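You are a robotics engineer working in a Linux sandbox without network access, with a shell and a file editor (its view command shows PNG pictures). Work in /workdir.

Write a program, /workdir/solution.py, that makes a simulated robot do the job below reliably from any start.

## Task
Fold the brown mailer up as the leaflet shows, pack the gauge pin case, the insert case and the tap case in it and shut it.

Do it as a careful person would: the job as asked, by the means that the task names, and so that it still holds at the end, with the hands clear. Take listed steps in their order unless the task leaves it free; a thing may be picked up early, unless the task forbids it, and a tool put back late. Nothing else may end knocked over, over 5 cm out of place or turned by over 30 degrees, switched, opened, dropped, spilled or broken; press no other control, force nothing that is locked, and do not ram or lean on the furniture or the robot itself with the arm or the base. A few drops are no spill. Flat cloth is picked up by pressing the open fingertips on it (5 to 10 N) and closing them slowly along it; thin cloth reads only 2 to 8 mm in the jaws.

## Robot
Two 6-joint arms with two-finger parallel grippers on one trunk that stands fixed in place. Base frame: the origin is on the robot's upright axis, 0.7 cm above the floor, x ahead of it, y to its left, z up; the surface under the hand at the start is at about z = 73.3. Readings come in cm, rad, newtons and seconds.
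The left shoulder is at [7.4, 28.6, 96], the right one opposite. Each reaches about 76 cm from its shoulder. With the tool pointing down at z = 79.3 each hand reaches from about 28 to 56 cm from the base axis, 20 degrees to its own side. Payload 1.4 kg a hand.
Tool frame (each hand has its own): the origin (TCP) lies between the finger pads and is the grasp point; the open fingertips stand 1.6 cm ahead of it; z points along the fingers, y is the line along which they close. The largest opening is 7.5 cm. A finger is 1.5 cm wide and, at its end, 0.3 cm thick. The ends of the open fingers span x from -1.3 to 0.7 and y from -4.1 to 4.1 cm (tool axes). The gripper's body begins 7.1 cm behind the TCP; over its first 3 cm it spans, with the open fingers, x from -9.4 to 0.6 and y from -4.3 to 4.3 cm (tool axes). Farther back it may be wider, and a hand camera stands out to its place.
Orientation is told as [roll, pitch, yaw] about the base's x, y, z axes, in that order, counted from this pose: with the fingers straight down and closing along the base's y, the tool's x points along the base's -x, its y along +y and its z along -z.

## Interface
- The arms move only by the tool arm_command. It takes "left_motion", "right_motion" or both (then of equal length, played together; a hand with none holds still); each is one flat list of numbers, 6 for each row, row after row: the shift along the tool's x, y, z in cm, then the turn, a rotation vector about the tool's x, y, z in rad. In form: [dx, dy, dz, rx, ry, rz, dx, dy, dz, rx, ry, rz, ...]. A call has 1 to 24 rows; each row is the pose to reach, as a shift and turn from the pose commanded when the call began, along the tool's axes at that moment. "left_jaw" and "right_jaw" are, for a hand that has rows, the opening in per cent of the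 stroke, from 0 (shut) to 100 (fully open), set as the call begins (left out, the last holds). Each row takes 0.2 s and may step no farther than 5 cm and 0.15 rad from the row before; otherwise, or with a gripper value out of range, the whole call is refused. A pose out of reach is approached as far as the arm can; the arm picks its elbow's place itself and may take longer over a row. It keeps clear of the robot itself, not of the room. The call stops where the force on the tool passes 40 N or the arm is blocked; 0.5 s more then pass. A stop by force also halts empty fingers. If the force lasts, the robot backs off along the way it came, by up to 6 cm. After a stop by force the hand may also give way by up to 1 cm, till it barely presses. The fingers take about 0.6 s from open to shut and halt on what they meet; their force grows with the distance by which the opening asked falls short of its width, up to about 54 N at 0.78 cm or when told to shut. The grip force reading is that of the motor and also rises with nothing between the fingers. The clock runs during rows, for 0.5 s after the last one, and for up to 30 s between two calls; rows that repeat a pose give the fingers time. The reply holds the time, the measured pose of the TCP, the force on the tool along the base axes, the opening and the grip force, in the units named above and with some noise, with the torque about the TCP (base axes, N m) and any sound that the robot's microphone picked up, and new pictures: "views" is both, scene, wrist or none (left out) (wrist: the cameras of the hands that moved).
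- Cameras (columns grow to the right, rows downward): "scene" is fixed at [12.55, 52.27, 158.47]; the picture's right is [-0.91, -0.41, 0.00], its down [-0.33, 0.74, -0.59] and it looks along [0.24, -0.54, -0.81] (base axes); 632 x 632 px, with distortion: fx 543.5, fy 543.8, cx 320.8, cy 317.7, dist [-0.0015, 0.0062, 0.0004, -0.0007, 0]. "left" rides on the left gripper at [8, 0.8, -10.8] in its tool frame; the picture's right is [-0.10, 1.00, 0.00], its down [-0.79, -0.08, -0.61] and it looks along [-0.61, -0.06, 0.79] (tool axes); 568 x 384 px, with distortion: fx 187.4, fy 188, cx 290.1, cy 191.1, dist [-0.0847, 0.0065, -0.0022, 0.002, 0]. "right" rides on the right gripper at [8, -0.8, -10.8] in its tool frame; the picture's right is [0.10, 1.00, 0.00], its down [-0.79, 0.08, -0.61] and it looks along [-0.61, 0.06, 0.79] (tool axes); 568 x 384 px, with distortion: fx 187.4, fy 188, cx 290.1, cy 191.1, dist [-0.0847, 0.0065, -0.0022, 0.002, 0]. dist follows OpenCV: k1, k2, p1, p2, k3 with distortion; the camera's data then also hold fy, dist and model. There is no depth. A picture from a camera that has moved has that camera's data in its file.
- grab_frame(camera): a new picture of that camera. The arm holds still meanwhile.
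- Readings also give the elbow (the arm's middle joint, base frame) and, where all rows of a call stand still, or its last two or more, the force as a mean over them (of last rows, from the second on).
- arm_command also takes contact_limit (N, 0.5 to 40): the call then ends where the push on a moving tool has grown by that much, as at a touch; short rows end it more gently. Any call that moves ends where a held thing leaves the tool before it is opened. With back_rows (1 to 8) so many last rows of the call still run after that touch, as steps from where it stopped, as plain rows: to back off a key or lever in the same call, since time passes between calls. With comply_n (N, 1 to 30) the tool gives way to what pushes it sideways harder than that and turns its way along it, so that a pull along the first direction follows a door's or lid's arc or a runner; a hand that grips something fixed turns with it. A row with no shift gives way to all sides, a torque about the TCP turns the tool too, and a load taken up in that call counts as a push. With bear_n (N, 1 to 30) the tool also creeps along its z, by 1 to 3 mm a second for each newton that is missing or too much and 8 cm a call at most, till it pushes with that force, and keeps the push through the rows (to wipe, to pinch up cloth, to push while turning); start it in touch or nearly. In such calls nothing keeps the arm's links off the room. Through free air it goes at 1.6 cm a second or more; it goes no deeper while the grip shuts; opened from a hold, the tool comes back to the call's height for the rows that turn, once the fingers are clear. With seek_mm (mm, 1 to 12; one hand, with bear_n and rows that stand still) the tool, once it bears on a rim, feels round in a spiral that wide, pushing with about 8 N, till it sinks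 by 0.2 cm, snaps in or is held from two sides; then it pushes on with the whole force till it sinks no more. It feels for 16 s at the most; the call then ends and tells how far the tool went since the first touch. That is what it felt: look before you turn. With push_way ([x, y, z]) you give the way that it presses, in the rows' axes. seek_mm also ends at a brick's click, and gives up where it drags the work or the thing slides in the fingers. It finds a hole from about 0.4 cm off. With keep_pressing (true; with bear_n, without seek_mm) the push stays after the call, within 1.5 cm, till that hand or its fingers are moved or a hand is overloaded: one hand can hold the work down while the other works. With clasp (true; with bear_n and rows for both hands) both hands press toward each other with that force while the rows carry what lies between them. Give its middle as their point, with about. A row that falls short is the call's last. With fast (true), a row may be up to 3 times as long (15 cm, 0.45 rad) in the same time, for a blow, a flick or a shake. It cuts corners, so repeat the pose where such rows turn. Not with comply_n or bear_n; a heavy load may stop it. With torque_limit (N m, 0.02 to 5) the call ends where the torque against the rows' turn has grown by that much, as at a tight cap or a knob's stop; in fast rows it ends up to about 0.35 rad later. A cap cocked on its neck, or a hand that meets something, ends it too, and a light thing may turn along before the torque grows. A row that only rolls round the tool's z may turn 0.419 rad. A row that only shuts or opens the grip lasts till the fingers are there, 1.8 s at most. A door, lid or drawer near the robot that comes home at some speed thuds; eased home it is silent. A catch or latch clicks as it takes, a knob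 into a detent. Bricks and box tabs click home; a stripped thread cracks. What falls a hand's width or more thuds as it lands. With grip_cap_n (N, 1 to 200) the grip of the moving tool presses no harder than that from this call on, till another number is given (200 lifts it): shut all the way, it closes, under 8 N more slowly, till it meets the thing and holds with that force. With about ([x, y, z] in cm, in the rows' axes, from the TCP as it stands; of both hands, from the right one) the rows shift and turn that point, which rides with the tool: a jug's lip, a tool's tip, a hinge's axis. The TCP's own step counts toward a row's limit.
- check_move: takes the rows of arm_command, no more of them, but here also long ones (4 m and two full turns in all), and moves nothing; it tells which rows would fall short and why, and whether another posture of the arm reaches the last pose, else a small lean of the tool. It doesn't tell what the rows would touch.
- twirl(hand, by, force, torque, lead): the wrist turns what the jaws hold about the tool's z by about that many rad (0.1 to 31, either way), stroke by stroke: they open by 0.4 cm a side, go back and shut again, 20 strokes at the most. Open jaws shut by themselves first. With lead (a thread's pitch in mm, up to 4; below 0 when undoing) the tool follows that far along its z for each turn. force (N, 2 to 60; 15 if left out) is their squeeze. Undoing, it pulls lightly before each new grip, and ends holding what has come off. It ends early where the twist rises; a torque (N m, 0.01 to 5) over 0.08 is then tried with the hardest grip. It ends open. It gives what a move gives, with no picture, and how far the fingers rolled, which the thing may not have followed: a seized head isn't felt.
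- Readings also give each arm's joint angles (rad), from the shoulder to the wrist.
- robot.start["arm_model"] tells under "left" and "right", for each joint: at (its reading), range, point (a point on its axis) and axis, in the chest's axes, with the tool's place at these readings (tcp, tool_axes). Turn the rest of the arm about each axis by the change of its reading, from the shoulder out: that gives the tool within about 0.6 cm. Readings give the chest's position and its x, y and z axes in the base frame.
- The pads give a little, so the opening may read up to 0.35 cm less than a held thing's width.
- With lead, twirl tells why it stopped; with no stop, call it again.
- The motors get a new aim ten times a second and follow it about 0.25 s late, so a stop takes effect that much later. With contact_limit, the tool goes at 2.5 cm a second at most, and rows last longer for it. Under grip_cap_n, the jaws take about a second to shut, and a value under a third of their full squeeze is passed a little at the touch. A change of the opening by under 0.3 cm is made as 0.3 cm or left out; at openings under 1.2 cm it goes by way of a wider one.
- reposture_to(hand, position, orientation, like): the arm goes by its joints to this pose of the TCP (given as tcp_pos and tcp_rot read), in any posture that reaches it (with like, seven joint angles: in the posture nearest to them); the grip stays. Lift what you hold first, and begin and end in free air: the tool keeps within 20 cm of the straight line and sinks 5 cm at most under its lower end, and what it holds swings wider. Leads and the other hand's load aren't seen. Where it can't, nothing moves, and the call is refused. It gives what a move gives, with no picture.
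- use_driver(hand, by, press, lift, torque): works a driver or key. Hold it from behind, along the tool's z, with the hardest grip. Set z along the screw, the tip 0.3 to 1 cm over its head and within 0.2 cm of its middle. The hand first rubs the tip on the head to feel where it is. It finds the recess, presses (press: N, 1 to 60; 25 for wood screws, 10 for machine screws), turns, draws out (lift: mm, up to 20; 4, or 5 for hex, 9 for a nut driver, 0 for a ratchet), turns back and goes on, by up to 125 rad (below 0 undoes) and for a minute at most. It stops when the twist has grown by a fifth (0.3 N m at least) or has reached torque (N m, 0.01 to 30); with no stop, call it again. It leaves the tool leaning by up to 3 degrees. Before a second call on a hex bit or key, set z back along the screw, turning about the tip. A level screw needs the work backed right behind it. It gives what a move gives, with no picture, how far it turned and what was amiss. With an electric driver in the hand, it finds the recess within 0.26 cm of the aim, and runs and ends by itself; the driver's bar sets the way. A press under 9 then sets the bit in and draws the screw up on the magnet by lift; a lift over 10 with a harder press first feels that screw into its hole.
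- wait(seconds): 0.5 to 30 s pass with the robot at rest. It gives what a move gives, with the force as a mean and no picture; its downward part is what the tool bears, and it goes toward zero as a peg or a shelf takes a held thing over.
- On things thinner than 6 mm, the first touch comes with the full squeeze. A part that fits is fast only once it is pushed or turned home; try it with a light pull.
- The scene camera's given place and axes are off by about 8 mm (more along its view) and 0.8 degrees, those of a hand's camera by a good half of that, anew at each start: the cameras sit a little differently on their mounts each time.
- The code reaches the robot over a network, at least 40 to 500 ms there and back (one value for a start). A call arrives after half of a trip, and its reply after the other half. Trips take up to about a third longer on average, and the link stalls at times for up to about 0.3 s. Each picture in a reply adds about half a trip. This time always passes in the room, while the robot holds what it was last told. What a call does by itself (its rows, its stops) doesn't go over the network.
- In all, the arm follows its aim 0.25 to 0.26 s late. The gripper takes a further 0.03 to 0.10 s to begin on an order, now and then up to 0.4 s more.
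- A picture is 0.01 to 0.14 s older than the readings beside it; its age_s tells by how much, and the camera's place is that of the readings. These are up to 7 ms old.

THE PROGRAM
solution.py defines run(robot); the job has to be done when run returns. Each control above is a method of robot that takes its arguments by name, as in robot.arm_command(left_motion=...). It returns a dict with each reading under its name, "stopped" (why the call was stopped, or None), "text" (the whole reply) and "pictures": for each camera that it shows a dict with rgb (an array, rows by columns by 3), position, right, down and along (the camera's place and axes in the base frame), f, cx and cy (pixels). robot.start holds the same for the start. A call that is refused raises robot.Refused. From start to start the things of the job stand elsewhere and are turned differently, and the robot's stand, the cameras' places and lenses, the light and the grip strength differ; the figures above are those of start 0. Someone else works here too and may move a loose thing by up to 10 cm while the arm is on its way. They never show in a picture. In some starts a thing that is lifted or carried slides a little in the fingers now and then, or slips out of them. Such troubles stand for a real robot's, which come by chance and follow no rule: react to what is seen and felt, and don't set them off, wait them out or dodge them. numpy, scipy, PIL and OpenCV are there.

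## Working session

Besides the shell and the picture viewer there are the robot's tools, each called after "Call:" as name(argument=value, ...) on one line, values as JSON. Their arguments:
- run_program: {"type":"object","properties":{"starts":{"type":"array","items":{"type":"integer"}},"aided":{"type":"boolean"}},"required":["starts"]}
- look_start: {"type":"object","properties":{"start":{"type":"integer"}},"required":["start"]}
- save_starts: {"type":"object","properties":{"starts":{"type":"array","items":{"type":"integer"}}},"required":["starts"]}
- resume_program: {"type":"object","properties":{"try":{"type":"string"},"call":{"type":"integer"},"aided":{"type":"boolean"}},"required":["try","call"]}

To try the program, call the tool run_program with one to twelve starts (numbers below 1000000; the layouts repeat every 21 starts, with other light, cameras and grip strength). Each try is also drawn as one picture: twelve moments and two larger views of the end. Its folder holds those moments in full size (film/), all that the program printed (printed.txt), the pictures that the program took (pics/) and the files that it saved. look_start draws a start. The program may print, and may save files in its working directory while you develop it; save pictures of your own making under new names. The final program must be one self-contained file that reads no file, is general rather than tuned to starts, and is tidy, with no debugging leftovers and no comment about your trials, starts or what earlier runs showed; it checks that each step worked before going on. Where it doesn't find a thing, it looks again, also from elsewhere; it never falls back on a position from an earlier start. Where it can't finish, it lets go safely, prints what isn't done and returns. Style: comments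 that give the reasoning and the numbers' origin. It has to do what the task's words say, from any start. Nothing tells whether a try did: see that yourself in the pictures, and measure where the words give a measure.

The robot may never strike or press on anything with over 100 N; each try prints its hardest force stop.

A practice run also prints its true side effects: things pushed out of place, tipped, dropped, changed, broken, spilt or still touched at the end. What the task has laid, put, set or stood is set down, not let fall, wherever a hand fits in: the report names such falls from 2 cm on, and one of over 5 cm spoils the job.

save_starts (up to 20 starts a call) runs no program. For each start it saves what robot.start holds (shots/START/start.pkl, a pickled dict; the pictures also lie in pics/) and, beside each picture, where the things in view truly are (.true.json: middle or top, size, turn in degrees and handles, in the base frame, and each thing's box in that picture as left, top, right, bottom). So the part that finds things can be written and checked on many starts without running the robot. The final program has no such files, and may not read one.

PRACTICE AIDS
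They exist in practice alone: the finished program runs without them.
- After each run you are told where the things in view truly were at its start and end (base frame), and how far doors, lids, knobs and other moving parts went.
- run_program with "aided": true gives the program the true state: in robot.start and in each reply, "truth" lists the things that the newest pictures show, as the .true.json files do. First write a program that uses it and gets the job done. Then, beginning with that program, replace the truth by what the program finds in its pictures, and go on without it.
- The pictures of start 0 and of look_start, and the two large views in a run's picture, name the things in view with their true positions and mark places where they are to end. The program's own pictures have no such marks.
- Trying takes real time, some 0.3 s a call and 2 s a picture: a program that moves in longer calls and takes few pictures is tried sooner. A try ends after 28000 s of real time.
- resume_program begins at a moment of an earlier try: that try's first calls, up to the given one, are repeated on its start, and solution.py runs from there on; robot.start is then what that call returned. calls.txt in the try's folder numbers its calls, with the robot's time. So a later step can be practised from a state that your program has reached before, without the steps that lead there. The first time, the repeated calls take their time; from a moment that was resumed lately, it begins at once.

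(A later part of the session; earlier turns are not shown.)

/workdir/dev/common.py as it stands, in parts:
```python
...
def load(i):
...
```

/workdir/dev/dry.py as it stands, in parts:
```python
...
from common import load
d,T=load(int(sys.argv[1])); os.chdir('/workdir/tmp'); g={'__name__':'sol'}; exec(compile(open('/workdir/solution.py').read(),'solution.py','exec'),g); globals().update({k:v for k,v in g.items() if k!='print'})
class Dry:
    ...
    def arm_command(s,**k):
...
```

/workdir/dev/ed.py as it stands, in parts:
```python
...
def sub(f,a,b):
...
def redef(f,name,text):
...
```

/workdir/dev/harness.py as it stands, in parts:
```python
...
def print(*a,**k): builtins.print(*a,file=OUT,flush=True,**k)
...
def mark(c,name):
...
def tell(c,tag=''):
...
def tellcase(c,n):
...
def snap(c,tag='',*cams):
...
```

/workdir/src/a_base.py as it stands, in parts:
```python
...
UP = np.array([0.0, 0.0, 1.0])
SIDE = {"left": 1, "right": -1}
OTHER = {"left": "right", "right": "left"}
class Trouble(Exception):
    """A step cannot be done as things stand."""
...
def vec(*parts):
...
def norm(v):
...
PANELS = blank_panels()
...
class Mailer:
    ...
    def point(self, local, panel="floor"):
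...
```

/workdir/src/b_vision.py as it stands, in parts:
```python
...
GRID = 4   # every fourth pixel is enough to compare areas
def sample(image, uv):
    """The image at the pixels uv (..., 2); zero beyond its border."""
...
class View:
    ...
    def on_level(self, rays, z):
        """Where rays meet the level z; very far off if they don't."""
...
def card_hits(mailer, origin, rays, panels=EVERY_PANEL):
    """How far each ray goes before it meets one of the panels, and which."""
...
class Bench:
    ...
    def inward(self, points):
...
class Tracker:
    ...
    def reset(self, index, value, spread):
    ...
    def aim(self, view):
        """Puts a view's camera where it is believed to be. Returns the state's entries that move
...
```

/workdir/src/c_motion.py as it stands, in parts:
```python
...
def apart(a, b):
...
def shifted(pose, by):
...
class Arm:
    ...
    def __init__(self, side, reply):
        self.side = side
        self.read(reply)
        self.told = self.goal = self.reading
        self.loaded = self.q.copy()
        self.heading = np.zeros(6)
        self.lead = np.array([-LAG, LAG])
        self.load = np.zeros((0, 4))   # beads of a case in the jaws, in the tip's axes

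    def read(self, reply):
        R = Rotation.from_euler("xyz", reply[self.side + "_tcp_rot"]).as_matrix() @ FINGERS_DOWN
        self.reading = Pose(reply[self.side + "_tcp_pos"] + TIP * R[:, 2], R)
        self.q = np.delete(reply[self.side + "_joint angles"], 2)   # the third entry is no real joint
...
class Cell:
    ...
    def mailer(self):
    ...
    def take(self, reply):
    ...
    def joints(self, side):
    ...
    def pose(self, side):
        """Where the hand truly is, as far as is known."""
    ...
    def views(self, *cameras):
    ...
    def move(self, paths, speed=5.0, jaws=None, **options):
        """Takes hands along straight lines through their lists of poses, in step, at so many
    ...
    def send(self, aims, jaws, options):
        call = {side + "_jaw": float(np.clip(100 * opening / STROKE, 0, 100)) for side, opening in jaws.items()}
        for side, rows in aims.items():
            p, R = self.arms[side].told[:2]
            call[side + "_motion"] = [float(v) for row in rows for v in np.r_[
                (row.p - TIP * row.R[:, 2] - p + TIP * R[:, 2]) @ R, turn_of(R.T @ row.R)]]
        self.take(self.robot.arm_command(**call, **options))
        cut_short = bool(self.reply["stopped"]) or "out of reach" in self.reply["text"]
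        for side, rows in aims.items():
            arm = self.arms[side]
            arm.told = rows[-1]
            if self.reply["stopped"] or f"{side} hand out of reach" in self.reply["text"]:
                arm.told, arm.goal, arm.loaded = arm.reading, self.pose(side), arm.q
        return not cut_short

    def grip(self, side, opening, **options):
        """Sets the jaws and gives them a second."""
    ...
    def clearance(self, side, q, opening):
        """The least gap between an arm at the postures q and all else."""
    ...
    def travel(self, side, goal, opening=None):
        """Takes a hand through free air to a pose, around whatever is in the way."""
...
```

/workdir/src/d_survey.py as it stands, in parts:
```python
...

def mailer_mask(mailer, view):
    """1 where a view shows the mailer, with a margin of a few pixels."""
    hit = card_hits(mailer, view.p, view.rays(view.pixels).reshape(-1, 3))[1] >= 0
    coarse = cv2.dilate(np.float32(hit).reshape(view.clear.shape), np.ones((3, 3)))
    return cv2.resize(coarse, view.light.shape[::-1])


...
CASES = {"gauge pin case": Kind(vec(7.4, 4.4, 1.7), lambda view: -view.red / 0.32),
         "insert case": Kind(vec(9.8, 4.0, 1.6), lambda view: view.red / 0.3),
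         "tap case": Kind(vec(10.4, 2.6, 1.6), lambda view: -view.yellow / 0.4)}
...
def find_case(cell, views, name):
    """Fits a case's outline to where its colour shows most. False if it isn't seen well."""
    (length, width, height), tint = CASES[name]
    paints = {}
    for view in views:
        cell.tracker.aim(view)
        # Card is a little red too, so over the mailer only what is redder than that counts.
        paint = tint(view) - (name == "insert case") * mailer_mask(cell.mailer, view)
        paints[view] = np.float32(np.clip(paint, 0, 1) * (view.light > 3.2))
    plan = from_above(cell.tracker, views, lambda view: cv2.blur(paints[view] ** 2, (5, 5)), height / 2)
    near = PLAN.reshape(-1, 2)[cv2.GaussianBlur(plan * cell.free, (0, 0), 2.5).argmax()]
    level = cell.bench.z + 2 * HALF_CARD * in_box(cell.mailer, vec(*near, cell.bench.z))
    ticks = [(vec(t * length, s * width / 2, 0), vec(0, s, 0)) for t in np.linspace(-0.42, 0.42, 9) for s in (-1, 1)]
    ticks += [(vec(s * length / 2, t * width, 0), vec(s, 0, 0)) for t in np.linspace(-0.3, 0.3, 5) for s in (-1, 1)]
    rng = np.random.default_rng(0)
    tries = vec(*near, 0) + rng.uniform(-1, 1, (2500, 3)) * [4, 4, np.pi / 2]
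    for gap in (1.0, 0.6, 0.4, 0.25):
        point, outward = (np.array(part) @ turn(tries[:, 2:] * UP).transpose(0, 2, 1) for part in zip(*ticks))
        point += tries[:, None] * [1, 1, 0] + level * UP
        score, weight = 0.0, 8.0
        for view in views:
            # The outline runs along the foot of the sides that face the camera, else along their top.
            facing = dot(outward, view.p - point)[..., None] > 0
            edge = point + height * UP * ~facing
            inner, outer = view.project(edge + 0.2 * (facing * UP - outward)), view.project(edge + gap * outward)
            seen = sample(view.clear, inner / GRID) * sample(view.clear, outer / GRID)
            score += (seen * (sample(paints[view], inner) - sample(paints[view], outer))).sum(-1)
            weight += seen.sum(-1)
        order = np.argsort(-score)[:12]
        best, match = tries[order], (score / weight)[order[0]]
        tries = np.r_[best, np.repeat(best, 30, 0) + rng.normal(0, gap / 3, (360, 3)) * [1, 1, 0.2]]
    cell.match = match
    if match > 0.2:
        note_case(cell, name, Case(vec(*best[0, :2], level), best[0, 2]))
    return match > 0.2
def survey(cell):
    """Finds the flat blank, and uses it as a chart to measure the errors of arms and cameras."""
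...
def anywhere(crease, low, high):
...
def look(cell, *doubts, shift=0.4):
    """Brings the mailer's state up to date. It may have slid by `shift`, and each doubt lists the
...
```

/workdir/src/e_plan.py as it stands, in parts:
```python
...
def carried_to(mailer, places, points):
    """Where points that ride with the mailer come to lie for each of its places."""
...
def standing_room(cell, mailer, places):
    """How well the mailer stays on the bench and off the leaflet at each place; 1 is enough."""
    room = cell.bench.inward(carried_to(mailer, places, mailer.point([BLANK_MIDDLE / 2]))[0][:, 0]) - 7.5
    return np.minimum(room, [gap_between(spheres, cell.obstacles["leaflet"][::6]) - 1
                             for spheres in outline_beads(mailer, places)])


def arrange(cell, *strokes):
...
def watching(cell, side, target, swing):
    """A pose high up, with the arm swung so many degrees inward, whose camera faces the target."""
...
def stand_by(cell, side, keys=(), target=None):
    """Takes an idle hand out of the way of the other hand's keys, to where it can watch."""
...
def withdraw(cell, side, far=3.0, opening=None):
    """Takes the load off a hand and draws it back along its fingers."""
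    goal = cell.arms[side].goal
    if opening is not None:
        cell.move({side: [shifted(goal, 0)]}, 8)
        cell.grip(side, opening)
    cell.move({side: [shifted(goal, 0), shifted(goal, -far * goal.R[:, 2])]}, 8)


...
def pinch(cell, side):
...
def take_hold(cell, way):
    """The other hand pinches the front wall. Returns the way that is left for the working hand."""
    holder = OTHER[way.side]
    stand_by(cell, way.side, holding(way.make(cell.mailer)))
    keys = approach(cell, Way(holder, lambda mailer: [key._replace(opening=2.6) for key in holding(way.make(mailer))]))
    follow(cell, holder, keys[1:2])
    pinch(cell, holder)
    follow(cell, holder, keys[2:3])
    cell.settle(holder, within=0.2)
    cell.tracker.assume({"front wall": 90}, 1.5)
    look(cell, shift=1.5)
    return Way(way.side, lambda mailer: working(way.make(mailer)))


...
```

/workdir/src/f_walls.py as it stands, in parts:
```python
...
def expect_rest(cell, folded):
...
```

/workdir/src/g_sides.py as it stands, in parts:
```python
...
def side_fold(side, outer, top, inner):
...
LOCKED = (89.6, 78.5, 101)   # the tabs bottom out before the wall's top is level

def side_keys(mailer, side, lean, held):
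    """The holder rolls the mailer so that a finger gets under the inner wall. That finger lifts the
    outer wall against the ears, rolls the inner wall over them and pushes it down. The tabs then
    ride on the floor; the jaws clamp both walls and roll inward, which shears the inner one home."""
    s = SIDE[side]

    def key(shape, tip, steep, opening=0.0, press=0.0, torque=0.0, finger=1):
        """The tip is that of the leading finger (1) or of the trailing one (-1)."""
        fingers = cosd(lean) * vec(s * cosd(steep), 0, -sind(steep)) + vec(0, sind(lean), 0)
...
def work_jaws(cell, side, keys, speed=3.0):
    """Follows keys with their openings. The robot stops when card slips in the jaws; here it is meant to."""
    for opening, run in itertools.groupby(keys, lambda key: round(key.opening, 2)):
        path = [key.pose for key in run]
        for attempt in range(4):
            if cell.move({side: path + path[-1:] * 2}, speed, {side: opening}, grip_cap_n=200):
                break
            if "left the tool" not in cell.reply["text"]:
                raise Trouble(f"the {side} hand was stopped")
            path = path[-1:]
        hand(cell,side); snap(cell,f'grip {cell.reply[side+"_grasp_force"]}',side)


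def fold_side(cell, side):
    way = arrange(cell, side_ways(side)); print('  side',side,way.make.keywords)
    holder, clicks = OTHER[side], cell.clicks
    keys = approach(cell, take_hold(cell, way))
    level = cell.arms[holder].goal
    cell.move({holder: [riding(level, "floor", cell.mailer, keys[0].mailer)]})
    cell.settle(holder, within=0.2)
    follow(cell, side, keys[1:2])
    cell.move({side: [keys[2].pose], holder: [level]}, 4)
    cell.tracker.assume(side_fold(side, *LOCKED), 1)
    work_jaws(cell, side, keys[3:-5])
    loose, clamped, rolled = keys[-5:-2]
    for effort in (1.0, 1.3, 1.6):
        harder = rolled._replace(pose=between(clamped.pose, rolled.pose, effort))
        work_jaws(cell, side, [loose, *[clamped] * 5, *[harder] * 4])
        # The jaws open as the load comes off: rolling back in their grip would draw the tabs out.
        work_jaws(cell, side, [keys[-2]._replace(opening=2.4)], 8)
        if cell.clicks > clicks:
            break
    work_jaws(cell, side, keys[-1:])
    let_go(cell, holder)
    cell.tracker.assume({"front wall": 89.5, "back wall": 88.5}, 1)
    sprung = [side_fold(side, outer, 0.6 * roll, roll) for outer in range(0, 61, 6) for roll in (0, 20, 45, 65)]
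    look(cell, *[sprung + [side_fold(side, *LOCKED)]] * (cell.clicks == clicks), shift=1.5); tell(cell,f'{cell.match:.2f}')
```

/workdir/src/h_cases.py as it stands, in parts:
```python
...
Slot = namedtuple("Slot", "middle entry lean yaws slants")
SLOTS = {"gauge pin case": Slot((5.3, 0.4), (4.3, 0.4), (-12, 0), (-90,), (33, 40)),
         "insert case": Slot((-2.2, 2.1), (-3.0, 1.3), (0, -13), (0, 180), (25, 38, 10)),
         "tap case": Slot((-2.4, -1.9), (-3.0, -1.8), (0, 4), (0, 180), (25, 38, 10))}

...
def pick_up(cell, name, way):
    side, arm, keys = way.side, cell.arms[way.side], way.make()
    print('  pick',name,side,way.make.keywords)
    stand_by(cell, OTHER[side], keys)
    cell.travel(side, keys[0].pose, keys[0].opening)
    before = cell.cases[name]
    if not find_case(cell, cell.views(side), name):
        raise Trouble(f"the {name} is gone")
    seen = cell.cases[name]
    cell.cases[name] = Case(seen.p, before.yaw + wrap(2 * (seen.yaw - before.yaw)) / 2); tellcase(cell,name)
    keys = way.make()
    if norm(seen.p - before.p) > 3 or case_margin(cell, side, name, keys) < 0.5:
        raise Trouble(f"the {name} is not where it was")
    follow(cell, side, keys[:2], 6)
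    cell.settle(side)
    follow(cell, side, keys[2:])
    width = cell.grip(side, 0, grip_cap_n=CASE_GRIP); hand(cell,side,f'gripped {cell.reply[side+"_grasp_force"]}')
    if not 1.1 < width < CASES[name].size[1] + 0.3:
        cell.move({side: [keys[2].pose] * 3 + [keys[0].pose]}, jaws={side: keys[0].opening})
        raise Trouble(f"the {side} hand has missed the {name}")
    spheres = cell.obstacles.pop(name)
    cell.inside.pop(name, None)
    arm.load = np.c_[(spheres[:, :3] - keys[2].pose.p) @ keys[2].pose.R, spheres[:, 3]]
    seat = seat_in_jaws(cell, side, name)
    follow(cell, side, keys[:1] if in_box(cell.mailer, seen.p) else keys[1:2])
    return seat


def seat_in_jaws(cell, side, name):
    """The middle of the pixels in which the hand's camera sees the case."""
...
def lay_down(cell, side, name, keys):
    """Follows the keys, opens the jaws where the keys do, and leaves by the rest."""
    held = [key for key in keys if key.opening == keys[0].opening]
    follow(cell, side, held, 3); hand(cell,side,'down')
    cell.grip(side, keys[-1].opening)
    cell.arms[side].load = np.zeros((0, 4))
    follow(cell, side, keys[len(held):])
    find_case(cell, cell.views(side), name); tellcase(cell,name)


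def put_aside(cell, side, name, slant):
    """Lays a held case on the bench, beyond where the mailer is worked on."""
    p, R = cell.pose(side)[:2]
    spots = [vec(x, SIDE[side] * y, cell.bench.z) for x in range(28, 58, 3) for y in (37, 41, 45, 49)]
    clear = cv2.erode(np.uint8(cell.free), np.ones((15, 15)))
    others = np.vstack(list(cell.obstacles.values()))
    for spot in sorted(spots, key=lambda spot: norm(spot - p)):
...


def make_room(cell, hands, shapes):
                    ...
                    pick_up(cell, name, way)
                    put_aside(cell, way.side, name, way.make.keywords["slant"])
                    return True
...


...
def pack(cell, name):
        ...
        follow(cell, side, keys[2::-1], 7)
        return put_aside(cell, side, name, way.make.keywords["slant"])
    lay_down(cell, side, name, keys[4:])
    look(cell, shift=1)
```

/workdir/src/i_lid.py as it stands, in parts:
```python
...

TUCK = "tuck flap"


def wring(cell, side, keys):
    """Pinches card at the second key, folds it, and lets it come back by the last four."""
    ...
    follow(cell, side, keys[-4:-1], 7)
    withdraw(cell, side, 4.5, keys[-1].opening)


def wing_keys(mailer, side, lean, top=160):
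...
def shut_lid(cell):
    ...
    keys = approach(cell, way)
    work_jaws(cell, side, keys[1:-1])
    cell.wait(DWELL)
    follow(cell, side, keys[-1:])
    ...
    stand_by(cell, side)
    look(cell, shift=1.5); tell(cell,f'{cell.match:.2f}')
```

```bash
cd /workdir; sed -n '1,/^class Tracker/p' src/b_vision.py; cat dev/lay.py; cd dev; python3 lay.py
```

```text
# ------------------------------------------------------------------ pictures

GRID = 4   # every fourth pixel is enough to compare areas


def sample(image, uv):
    """The image at the pixels uv (..., 2); zero beyond its border."""
    flat = np.clip(uv, -9, 3000).astype(np.float32).reshape(-1, 2)
    count = len(flat)
    rows = np.resize(flat, (count // 1024 + 1, 1024, 2))
    values = cv2.remap(image, rows, None, cv2.INTER_LINEAR)
    return values.reshape((-1,) + image.shape[2:])[:count].reshape(uv.shape[:-1] + image.shape[2:])


class View:
    """One picture, its camera, and how much each pixel looks like card."""

    def __init__(self, name, picture, grey=None):
        self.name, self.rgb = name, picture["rgb"]
        self.p = np.array(picture["position"], float)
        self.R = axes(picture["along"], picture["right"])
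        self.f = vec(picture["f"], picture.get("fy", picture["f"]))
        self.centre = vec(picture["cx"], picture["cy"])
        self.dist = np.array(picture.get("dist", np.zeros(5)), float)
        logs = np.log(cv2.GaussianBlur(self.rgb.astype(np.float32), (0, 0), 0.8) + 8)
        self.light = logs.mean(-1)
        tint = logs[..., :2] - logs[..., 1:]
        self.grey = self.commonest_tint(tint) if grey is None else grey
        self.red, self.yellow = np.moveaxis(tint - self.grey, -1, 0)
        # Against the grey bench, card has 0.2 to 0.7 more log(red / blue), whatever the light.
        self.card = np.clip((self.red + self.yellow) / 0.33, 0, 1) * (self.red > -0.15)
        rows, columns = self.light.shape
        self.pixels = np.stack(np.meshgrid(np.arange(0, columns, GRID), np.arange(0, rows, GRID)), -1)

    def commonest_tint(self, tint):
        """The camera's colour cast: the bench is the commonest bright, nearly grey thing."""
        pale = tint[(self.light > 4.7) & (norm(tint) < 0.16)]
        if len(pale) < 500:
            return np.zeros(2, np.float32)
        grey = np.median(pale, 0)
        for _ in range(3):
            grey = np.median(pale[norm(pale - grey) <= np.median(norm(pale - grey))], 0)
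        return grey

    def project(self, points):
        local = (points - self.p) @ self.R
        x, y = np.moveaxis(local[..., :2] / np.maximum(local[..., 2:], 0.05), -1, 0)
        k1, k2, p1, p2, _ = self.dist
        r2 = np.minimum(x * x + y * y, 9)
        gain = 1 + k1 * r2 + k2 * r2 * r2 + np.clip(2 * p1 * y + 2 * p2 * x, -0.1, 0.1)
        return np.stack([x * gain + p2 * r2, y * gain + p1 * r2], -1) * self.f + self.centre

    def rays(self, uv):
        flat = ((uv - self.centre) / self.f).reshape(-1, 1, 2)
        xy = cv2.undistortPointsIter(flat, np.eye(3), self.dist, None, None, (cv2.TERM_CRITERIA_COUNT, 12, 0))
        return unit(np.c_[xy[:, 0], np.ones(len(xy))] @ self.R.T).reshape(uv.shape[:-1] + (3,))

    def on_level(self, rays, z):
        """Where rays meet the level z; very far off if they don't."""
        return self.p + rays * ((z - self.p[2]) / np.minimum(rays[..., 2:], -1e-3))

    def mask_out(self, spheres, bench):
        """Marks what the robot hides, and weighs each pixel: +1 card, -1 no card, 0 unknown."""
        self.grid = self.rays(self.pixels)
        offset = spheres[:, :3] - self.p
        far, radius = norm(offset), spheres[:, 3] + 0.4 + 0.012 * norm(offset)
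        seen = (far > radius + 0.5) & (offset @ self.R[:, 2] > 1)
        limit = np.sqrt(1 - (radius[seen] / far[seen]) ** 2)
        self.clear = np.float32(~(self.grid @ unit(offset[seen]).T > limit).any(-1))
        vote = np.clip(4 * self.card[::GRID, ::GRID] - 2, -1, 1)
        # Beyond the bench much is brown: the floor, pallets, the leaflet's drawings.
        vote[(vote > 0) & ~bench.holds(self.on_level(self.grid, bench.z))] *= 0.1
        self.vote = vote * self.clear * (self.light[::GRID, ::GRID] > 3.3)


def outline_samples():
    """Points every 6 mm along the cut edges and creases: place, outward normal, panel, is-crease."""
    rows = []
    for index, (name, panel) in enumerate(PANELS.items()):
        children = [k for k, child in enumerate(PANELS.values()) if child.parent == name]
        for a, b in zip(panel.outline, np.roll(panel.outline, -1, 0)):
            along = unit(b - a)
            outward = np.cross(along, UP)
            for at in np.arange(0.3, norm(b - a) - 0.15, 0.6):
                point = a + along * at
                x, y, _ = np.int32((point + 0.3 * outward) * 10 + 300)
                if not PANEL_MASKS[children, y, x].any():
                    rows.append((*point, *outward, index, abs(point @ panel.outward - panel.crease) < 0.01))
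    rows = np.array(rows)
    return rows[:, :3], rows[:, 3:6], rows[:, 6].astype(int), rows[:, 7] > 0


def carried_by(crease):
    """Which panels swing with a crease."""
    def hangs_on(name):
        return name == crease or (name is not None and hangs_on(PANELS[name].parent))
    return np.array([hangs_on(name) for name in NAMES])


EDGE_POINT, EDGE_OUT, EDGE_PANEL, EDGE_IS_CREASE = outline_samples()
FACE_POINT, FACE_PANEL = (EDGE_POINT - 0.4 * EDGE_OUT)[::2], EDGE_PANEL[::2]
CARRIED = {name: carried_by(name) for name in CREASES}
EVERY_PANEL = np.ones(len(NAMES), bool)


def swinging(creases):
    return np.any([~EVERY_PANEL] + [CARRIED[name] for name in creases], 0)


def card_hits(mailer, origin, rays, panels=EVERY_PANEL):
    """How far each ray goes before it meets one of the panels, and which."""
    depth, panel = np.full(len(rays), np.inf), np.full(len(rays), -1)
    for k in np.flatnonzero(panels):
        start, way = (origin - mailer.origins[k]) @ mailer.axes[k], rays @ mailer.axes[k]
        far = -start[2] / (way[:, 2] + 1e-12)
        x, y = np.clip((start[:2] + way[:, :2] * far[:, None]) * 10 + 300.5, 0, 599).astype(int).T
        hit = PANEL_MASKS[k, y, x] & (far > 0) & (far < depth)
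        depth[hit], panel[hit] = far[hit], k
    return depth, panel


Edges = namedtuple("Edges", "point uv normal across panel silhouette")


def visible_edges(mailer, view, panels=EVERY_PANEL):
    """The mailer's edges as a camera should see them."""
    angle = np.array([0] + [mailer.angles[name] for name in CREASES])[EDGE_PANEL]
    keep = panels[EDGE_PANEL] & (~EDGE_IS_CREASE | (abs(angle) > 30))
    panel = EDGE_PANEL[keep]
    M = mailer.axes[panel]
    point = mailer.spread(EDGE_POINT[keep], panel)
    outward = np.einsum("nij,nj->ni", M, EDGE_OUT[keep])
    face, along, sight = M[:, :, 2], np.cross(M[:, :, 2], outward), unit(point - view.p)
    across = unit(np.cross(along, sight))
    across *= np.sign((across * outward).sum(-1, keepdims=True))
    # A cut edge shows by its outer corner, a crease where the card's near face ends.
    corner = np.where(EDGE_IS_CREASE[keep], -(face * sight).sum(-1), (face * across).sum(-1))
    far = norm(point - view.p)
    depth = card_hits(mailer, view.p, np.r_[sight, unit(point + 0.55 * across - view.p)])[0]
    point = point + HALF_CARD * np.sign(corner)[:, None] * face
    uv = view.project(point)
    tangent = view.project(point + 0.05 * along) - uv
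    normal = unit(tangent[:, ::-1] * [1, -1])
    normal *= np.sign(((view.project(point + 0.05 * across) - uv) * normal).sum(-1, keepdims=True))
    seen = (depth[:len(far)] > far - 0.25) & (sample(view.clear, uv / GRID) > 0.99) & (sight @ view.R[:, 2] > 0.4)
    return Edges(*(part[seen] for part in (point, uv, normal, across, panel, np.isinf(depth[len(far):]))))


def edge_strength(view, edges, reach):
    """How much like the expected edge the picture looks, pixel by pixel across each edge."""
    steps = np.arange(-reach - 1, reach + 2)
    line = edges.uv[:, None] + steps[:, None] * edges.normal[:, None]
    aside = 2.0 * edges.normal[:, None, ::-1] * [1, -1]
    uv = np.stack([line - aside, line, line + aside])
    card, light = sample(view.card, uv).mean(0), sample(view.light, uv).mean(0)
    clear = sample(view.clear, uv / GRID).min(0) > 0.99
    colour = (card[:, :-2] - card[:, 2:]) / 0.3 * edges.silhouette[:, None]
    shade = abs(light[:, :-2] - light[:, 2:]) / 0.2
    # Where the colour changes it alone counts: flutes and shadows make false steps in the shade.
    strength = np.where(colour.max(1, keepdims=True, initial=0) > 0.7, colour, shade)
    return strength * (clear[:, :-2] & clear[:, 2:])


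def fingertip_pixel(view, pose, opening, sign):
    """Where one fingertip's corner shows: the best match of a dark wedge near its nominal place."""
    wedge = vec((0.55, 0.03, 0), (0.55, 0.2, 0), (0.6, 0.65, -2.4), (-2.8, 0, -2.4), (-0.7, 0, -0.15))
    uv = view.project(pose.p + ((wedge + [0, opening / 2, 0]) * [1, sign, 1]) @ pose.R.T)
    zoom, half, reach = 4, 8, 18
    template = np.ones((2 * half * zoom + 1,) * 2, np.float32)
    cv2.fillConvexPoly(template, cv2.convexHull(np.int32(np.round((uv - uv[0] + half) * zoom))), 0)
    ticks = np.arange(-(half + reach) * zoom, (half + reach) * zoom + 1) / zoom
    patch = sample(np.exp(view.light), uv[0] + np.stack(np.meshgrid(ticks, ticks), -1))
    match = cv2.matchTemplate(patch, cv2.GaussianBlur(template, (0, 0), zoom), cv2.TM_CCOEFF_NORMED)
    _, score, _, at = cv2.minMaxLoc(match)
    return uv[0] + np.array(at) / zoom - reach, score


# ------------------------------------------------------------------ keeping track

class Bench:
    """The work top: its height, its near edge (x = edge + slope * y), and its free depth."""

    def __init__(self):
        self.z, self.edge, self.slope, self.depth = 74.0, 15.0, 0.0, 65.0

    def inward(self, points):
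        return points[..., 0] - self.edge - self.slope * points[..., 1]

    def holds(self, points):
        return (self.inward(points) > 1) & (self.inward(points) < self.depth) & (abs(points[..., 1]) < 65)


def spans(**sizes):
    ends = np.cumsum(list(sizes.values()))
    return {name: np.arange(end - size, end) for (name, size), end in zip(sizes.items(), ends)}


class Tracker:
exec(open('env.py').read())
from common import load
class R: pass
ims=[]; S={}
for i in range(21):
    d,T=load(i); R.start=d; c=Cell(R); t=c.tracker; m=T['brown mailer']; z=m['centre'][2]-.15; t.reset(t.AT['bench'],z,.1); t.reset(t.AT['place'],[*m['centre'][:2],np.radians(m['yaw'])],1)
    for j in (21,42,63):
        if os.path.exists(f'../shots/{i+j}'): T={**load(i+j)[1],**T}
    V=mkviews(t,d); v=[v for v in V if v.name=='scene'][0]; find_bench_edge(t,V); find_leaflet(c,v)
    im=np.full((190,250,3),255,np.uint8); px=lambda p:np.int32(np.c_[(62-p[:,1])*2,(95-p[:,0])*2])
    for x in range(20,90,20): cv2.polylines(im,[px(vec((x,60),(x,-60)))],0,(220,220,220))
    for y in range(-40,41,20): cv2.polylines(im,[px(vec((5,y),(90,y)))],0,(220,220,220))
    cv2.polylines(im,[px(vec(*[(c.bench.edge+y*c.bench.slope,y) for y in (-60,60)]))],0,(255,0,0))
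    for n,P in PANELS.items(): cv2.polylines(im,[px(c.mailer.point(P.outline))],1,(160,110,40))
    cv2.fillPoly(im,[px(c.mailer.point(PANELS['front wall'].outline))],(160,110,40))
    for p in px(c.obstacles['leaflet'][::6]-[3,0,0,0]): cv2.circle(im,tuple(p),1,(0,0,255))
    for n,col in zip(CASES,((0,160,0),(255,120,0),(160,0,200))):
        if n in T: cv2.fillPoly(im,[px(T[n]['centre']+(vec((1,1,0),(1,-1,0),(-1,-1,0),(-1,1,0))*CASES[n].size/2)@turn(np.radians(T[n]['yaw'])*UP).T)],col)
    cv2.putText(im,str(i),(2,14),0,.5,(0,0,0)); cv2.rectangle(im,(0,0),(249,189),(0,0,0)); ims.append(im)
sheet(ims,6)
```

```bash
cd /workdir/dev; python3 - <<'E'
exec(open('ed.py').read())
redef('d_survey.py','mailer_mask','''def mailer_masks(mailer, view, level):
    """Where a view shows the mailer, with a margin of a few pixels; and where it hides what lies at a level."""
    rays = view.rays(view.pixels)
    depth = card_hits(mailer, view.p, rays.reshape(-1, 3))[0].reshape(view.clear.shape)
    return [cv2.dilate(np.float32(depth < far), np.ones((3, 3))) for far in (np.inf, norm(view.on_level(rays, level) - view.p))]
''')
sub('d_survey.py','''    paints = {}
    for view in views:
        cell.tracker.aim(view)
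        # Card is a little red too, so over the mailer only what is redder than that counts.
        paint = tint(view) - (name == "insert case") * mailer_mask(cell.mailer, view)
        paints[view] = np.float32(np.clip(paint, 0, 1) * (view.light > 3.2))
''','''    paints, open_to = {}, {}
    for view in views:
        cell.tracker.aim(view)
        card, hidden = mailer_masks(cell.mailer, view, cell.bench.z + height)
        # Card is a little red too, so over the mailer only what is redder than that counts.
        paint = tint(view) - (name == "insert case") * cv2.resize(card, view.light.shape[::-1])
        paints[view], open_to[view] = np.float32(np.clip(paint, 0, 1) * (view.light > 3.2)), view.clear * (1 - hidden)
''')
sub('d_survey.py','seen = sample(view.clear, inner / GRID) * sample(view.clear, outer / GRID)\n            score','seen = sample(view.clear, inner / GRID) * sample(open_to[view], outer / GRID)\n            score')
sub('h_cases.py','''    find_case(cell, cell.views(side), name); tellcase(cell,name)


def put_aside''','''    if not find_case(cell, [view for view in look(cell, shift=1) if view.name == side], name):
        raise Trouble(f"the {name} is not where it was laid")
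    tellcase(cell,name)


def put_aside''')
sub('h_cases.py','''    lay_down(cell, side, name, keys[4:])
    look(cell, shift=1)
''','''    lay_down(cell, side, name, keys[4:])
''')
sub('h_cases.py','Slot((-2.4, -1.9)','Slot((-2.2, -1.9)')
sub('h_cases.py','''    cell.arms[side].load = np.zeros((0, 4))
''','''    cell.arms[side].load, cell.arms[side].case = np.zeros((0, 4)), None
''')
sub('h_cases.py','''    seat = seat_in_jaws(cell, side, name)
    follow''','''    arm.case = (name, way.make.keywords["slant"])
    seat = seat_in_jaws(cell, side, name)
    follow''')
sub('h_cases.py','''def put_aside(cell, side, name, slant):
    """Lays a held case on the bench, beyond where the mailer is worked on."""
    p, R = cell.pose(side)[:2]
''','''def put_aside(cell, side):
    """Lays a held case on the bench, beyond where the mailer is worked on."""
    p, (name, slant) = cell.pose(side).p, cell.arms[side].case
''')
s=open('../src/h_cases.py').read().replace('put_aside(cell, way.side, name, way.make.keywords["slant"])','put_aside(cell, way.side)').replace('put_aside(cell, side, name, way.make.keywords["slant"])','put_aside(cell, side)'); open('../src/h_cases.py','w').write(s)
sub('c_motion.py','''in the tip's axes

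    def read''','''in the tip's axes
        self.case = None               # its name, and the slant of the grip
        self.anchor = None             # where the hand took hold of the mailer

    def read''')
sub('c_motion.py','''        self.take(self.robot.arm_command(**call, **options))
''','''        try:
            self.take(self.robot.arm_command(**call, **options))
        except self.robot.Refused as refusal:
            raise Trouble(f"a move was refused: {refusal}") from refusal
''')
sub('e_plan.py','''    pinch(cell, holder)
''','''    pinch(cell, holder)
    cell.arms[holder].anchor = keys[2].pose
''')
sub('e_plan.py','''        cell.grip(side, opening)
    cell.move({side: [shifted(goal, 0), shifted''','''        cell.grip(side, opening)
        cell.arms[side].anchor = None
    cell.move({side: [shifted(goal, 0), shifted''')
sub('e_plan.py','''[0][:, 0]) - 7.5
''','''[0][:, 0]) - 7.5
    if mailer.angles["back wall"] > 70:
        corners = carried_to(mailer, places, mailer.point(PANELS["floor"].outline))[0]
        room = cell.bench.inward(corners).min(-1) - 1.5
''')
sub('g_sides.py','''            path = path[-1:]
''','''            path = path[np.argmin([apart(pose, cell.pose(side))[0] for pose in path]):]
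''')
sub('i_lid.py','''    withdraw(cell, side, 4.5, keys[-1].opening)
''','''    withdraw(cell, side, 4.5, keys[-1].opening)
    expect_rest(cell, keys[-5].mailer)
''')
sub('i_lid.py','''    look(cell, shift=1.5); tell''','''    look(cell, [{"lid": lid, TUCK: tuck} for lid in range(0, 91, 5) for tuck in (55, 179 - lid) if tuck < 112], shift=1.5); tell''')
sub('i_lid.py','''    work_jaws(cell, side, keys[1:-1])
''','''    work_jaws(cell, side, keys[1:-7]); snap(cell,'squeezed',OTHER[side],'scene')
    work_jaws(cell, side, keys[-7:-1])
''')
E
cat > ../src/y_job.py <<'E'


# ------------------------------------------------------------------ the job

# A step is worked at till it is seen to be done. Its doubts are those to look into after trouble.
Step = namedtuple("Step", "what done work doubts")
ATTEMPTS = 8


def folded_to(name, least):
    return lambda cell: cell.mailer.angles[name] > least


def job():
    """The steps in the leaflet's order. The cases go in before the lid's flaps bar the way."""
    def crease(name, least, work, low=-20):
        return Step("fold the " + name, folded_to(name, least), work, [anywhere(name, low, 110)])

    yield crease("front wall", 74, raise_front_wall, 0)
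    yield crease("back wall", 74, raise_back_wall, 0)
    for side, wall in itertools.product(SIDE, ("front", "back")):
        yield crease(f"{side} {wall} ear", 68, partial(fold_ear, side=side, wall=wall))
    for side in SIDE:
        yield Step(f"lock the {side} side wall", folded_to(side + " outer wall", 80), partial(fold_side, side=side), [side_states(side)])
    for name in [*SLOTS] * 2:   # a later case may shift an earlier one
        yield Step("pack the " + name, partial(is_packed, name=name), partial(pack, name=name), [])
    for side in SIDE:
        yield crease(side + " lid wing", 86, partial(fold_wing, side=side))
    yield crease(TUCK, 48, fold_tuck)
    yield Step("shut the lid", folded_to("lid", 85), shut_lid, [LID_STATES])


def seek_case(cell, name):
    """Looks over the bench from one place after another till a case is seen."""
    for x, y, swing in ((48, 28, 10), (48, 46, -20), (66, 15, 20), (40, 0, 35), (30, 40, -45)):
        for side in sorted(SIDE, key=lambda side: -SIDE[side] * cell.cases.get(name, cell.mailer).p[1]):
            try:
                cell.travel(side, watching(cell, side, vec(x, SIDE[side] * y, 0), swing))
            except Trouble:
                continue
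            if find_case(cell, cell.views(side), name):
                return tellcase(cell,name)
    raise Trouble(f"the {name} is nowhere to be seen")


def find_cases(cell, views):
    for name in CASES:
        if name not in cell.inside and not find_case(cell, views, name):
            seek_case(cell, name)


def clear_hands(cell):
    """Lets go of everything, the holding hand last and only once the mailer is back on the bench."""
    for side in sorted(SIDE, key=lambda side: cell.arms[side].anchor is not None):
        arm = cell.arms[side]
        if arm.case and arm.opening > 1.1:
            put_aside(cell, side)
        arm.load, arm.case = np.zeros((0, 4)), None
        if arm.anchor:
            cell.move({side: [arm.anchor]})
        if arm.anchor or cell.clearance(side, cell.joints(side), arm.opening) < 1:
            withdraw(cell, side, 4, max(arm.opening, 2.4))
    cell.tracker.reset(cell.tracker.AT["lift"], 0, 0.002)
    for side in sorted(SIDE, key=lambda side: -SIDE[side] * cell.pose(side).p[1]):
        stand_by(cell, side)


def carry_out(cell, step):
    """True once the step is done."""
    upset = False
    for attempt in range(ATTEMPTS):
        try:
            if upset:
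                clear_hands(cell)
                find_cases(cell, look(cell, *step.doubts, shift=3)); tell(cell,f'recovered {cell.match:.2f}')
                upset = False
            if step.done(cell):
                return True
            step.work(cell); mark(cell,step.what)
        except Trouble as trouble:
            print(f"{step.what}: {trouble}"); print('TROUBLE',traceback.format_exc().count('\n'),[l.split(' in ')[-1] for l in traceback.format_exc().split('\n') if 'File' in l])
            upset = True
    return not upset and step.done(cell)
E
python3 - <<'E'
exec(open('ed.py').read())
sub('g_sides.py','''    sprung = [side_fold(side, outer, 0.6 * roll, roll) for outer in range(0, 61, 6) for roll in (0, 20, 45, 65)]
    look(cell, *[sprung + [side_fold(side, *LOCKED)]] * (cell''','''    look(cell, *[side_states(side)] * (cell''')
sub('g_sides.py','''def side_keys(''','''def side_states(side):
    """A side wall is either locked or has sprung back."""
    sprung = [side_fold(side, outer, 0.6 * roll, roll) for outer in range(0, 61, 6) for roll in (0, 20, 45, 65)]
    return sprung + [side_fold(side, *LOCKED)]


def side_keys(''')
sub('i_lid.py','''[{"lid": lid, TUCK: tuck} for lid in range(0, 91, 5) for tuck in (55, 179 - lid) if tuck < 112], shift''','LID_STATES, shift')
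sub('i_lid.py','''TUCK = "tuck flap"
''','''TUCK = "tuck flap"
# The flap is either free or held by the front wall.
LID_STATES = [{"lid": lid, TUCK: tuck} for lid in range(-5, 91, 5) for tuck in (55, 179 - lid) if tuck < 112]
''')
E
cat > xa.py <<'E'
def main(c):
    if 'STATE' not in globals():
        survey(c); tell(c,'survey'); c.stage=0
        for n in CASES:
            if n not in c.cases: seek_case(c,n)
            else: tellcase(c,n)
        print('  edge',c.bench.edge,round(c.bench.slope,2),'leaflet',c.obstacles['leaflet'][:,0].min(initial=99)-3); mark(c,'survey')
    for k,step in list(enumerate(job()))[c.stage:globals().get('LAST',99)]:
        c.stage=k
        if not carry_out(c,step): print('GAVE UP',step.what); return
    print('DONE')
E
cat > dryall.sh <<'E'
# dry-runs the given layouts, two at a time
cd /workdir/dev; for i in "$@"; do echo $i; done | xargs -P2 -I{} sh -c 'OMP_NUM_THREADS=1 OPENBLAS_NUM_THREADS=1 timeout 500 python3 dry.py {} > ../tmp/err{}.txt 2>&1'
for i in "$@"; do echo "$i: drags $(grep -c '^  drag' ../tmp/d$i/out.txt) carries $(grep -c '^  carry' ../tmp/d$i/out.txt) picks $(grep -c '^  pick' ../tmp/d$i/out.txt) $(grep edge ../tmp/d$i/out.txt) $(tail -2 ../tmp/d$i/out.txt | tr '\n' ' ')"; grep -B1 TROUBLE ../tmp/d$i/out.txt | grep -v '^--' | paste - - | uniq -c | cut -c1-220; cat ../tmp/err$i.txt | tail -3; done
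E
sed -i "s#os.chdir('/workdir/tmp')#os.makedirs('/workdir/tmp/d'+sys.argv[1],exist_ok=True); os.chdir('/workdir/tmp/d'+sys.argv[1])#" dry.py
python3 mk.py xa.py; time sh dryall.sh 0 1 2 3 4 5
```

```text
0: drags 0 carries 0 picks 0   edge 22.5 0.0 leaflet 68.0 GAVE UP fold the front wall == MARK 44 end t 37.900000000000006 cpu 86 
      8 fold the front wall: the blank cannot be dragged from where it lies	TROUBLE 15 ['carry_out', 'raise_front_wall', 'arrange', 'drag', 'plan_drag']
1: drags 0 carries 0 picks 0   edge 23.5 -0.12 leaflet 68.0 GAVE UP fold the front wall == MARK 44 end t 37.7 cpu 84 
      8 fold the front wall: the blank cannot be dragged from where it lies	TROUBLE 15 ['carry_out', 'raise_front_wall', 'arrange', 'drag', 'plan_drag']
2: drags 0 carries 0 picks 0   edge 20.5 -0.03 leaflet 72.0 GAVE UP fold the front wall == MARK 44 end t 38.50000000000001 cpu 89 
      8 fold the front wall: the blank cannot be dragged from where it lies	TROUBLE 15 ['carry_out', 'raise_front_wall', 'arrange', 'drag', 'plan_drag']
3: drags 0 carries 0 picks 0   edge 31.0 0.06 leaflet 74.0 GAVE UP fold the front wall == MARK 44 end t 39.70000000000001 cpu 84 
      8 fold the front wall: the blank cannot be dragged from where it lies	TROUBLE 15 ['carry_out', 'raise_front_wall', 'arrange', 'drag', 'plan_drag']
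4: drags 0 carries 0 picks 0   edge 17.0 0.06 leaflet 59.0 GAVE UP fold the front wall == MARK 46 end t 41.3 cpu 84 
      8 fold the front wall: the blank cannot be dragged from where it lies	TROUBLE 15 ['carry_out', 'raise_front_wall', 'arrange', 'drag', 'plan_drag']
5: drags 0 carries 0 picks 0   edge 31.0 0.15 leaflet 80.0 GAVE UP fold the front wall == MARK 44 end t 39.900000000000006 cpu 81 
      8 fold the front wall: the blank cannot be dragged from where it lies	TROUBLE 15 ['carry_out', 'raise_front_wall', 'arrange', 'drag', 'plan_drag']
real	4m16.393s
user	8m27.026s
sys	0m1.010s
```

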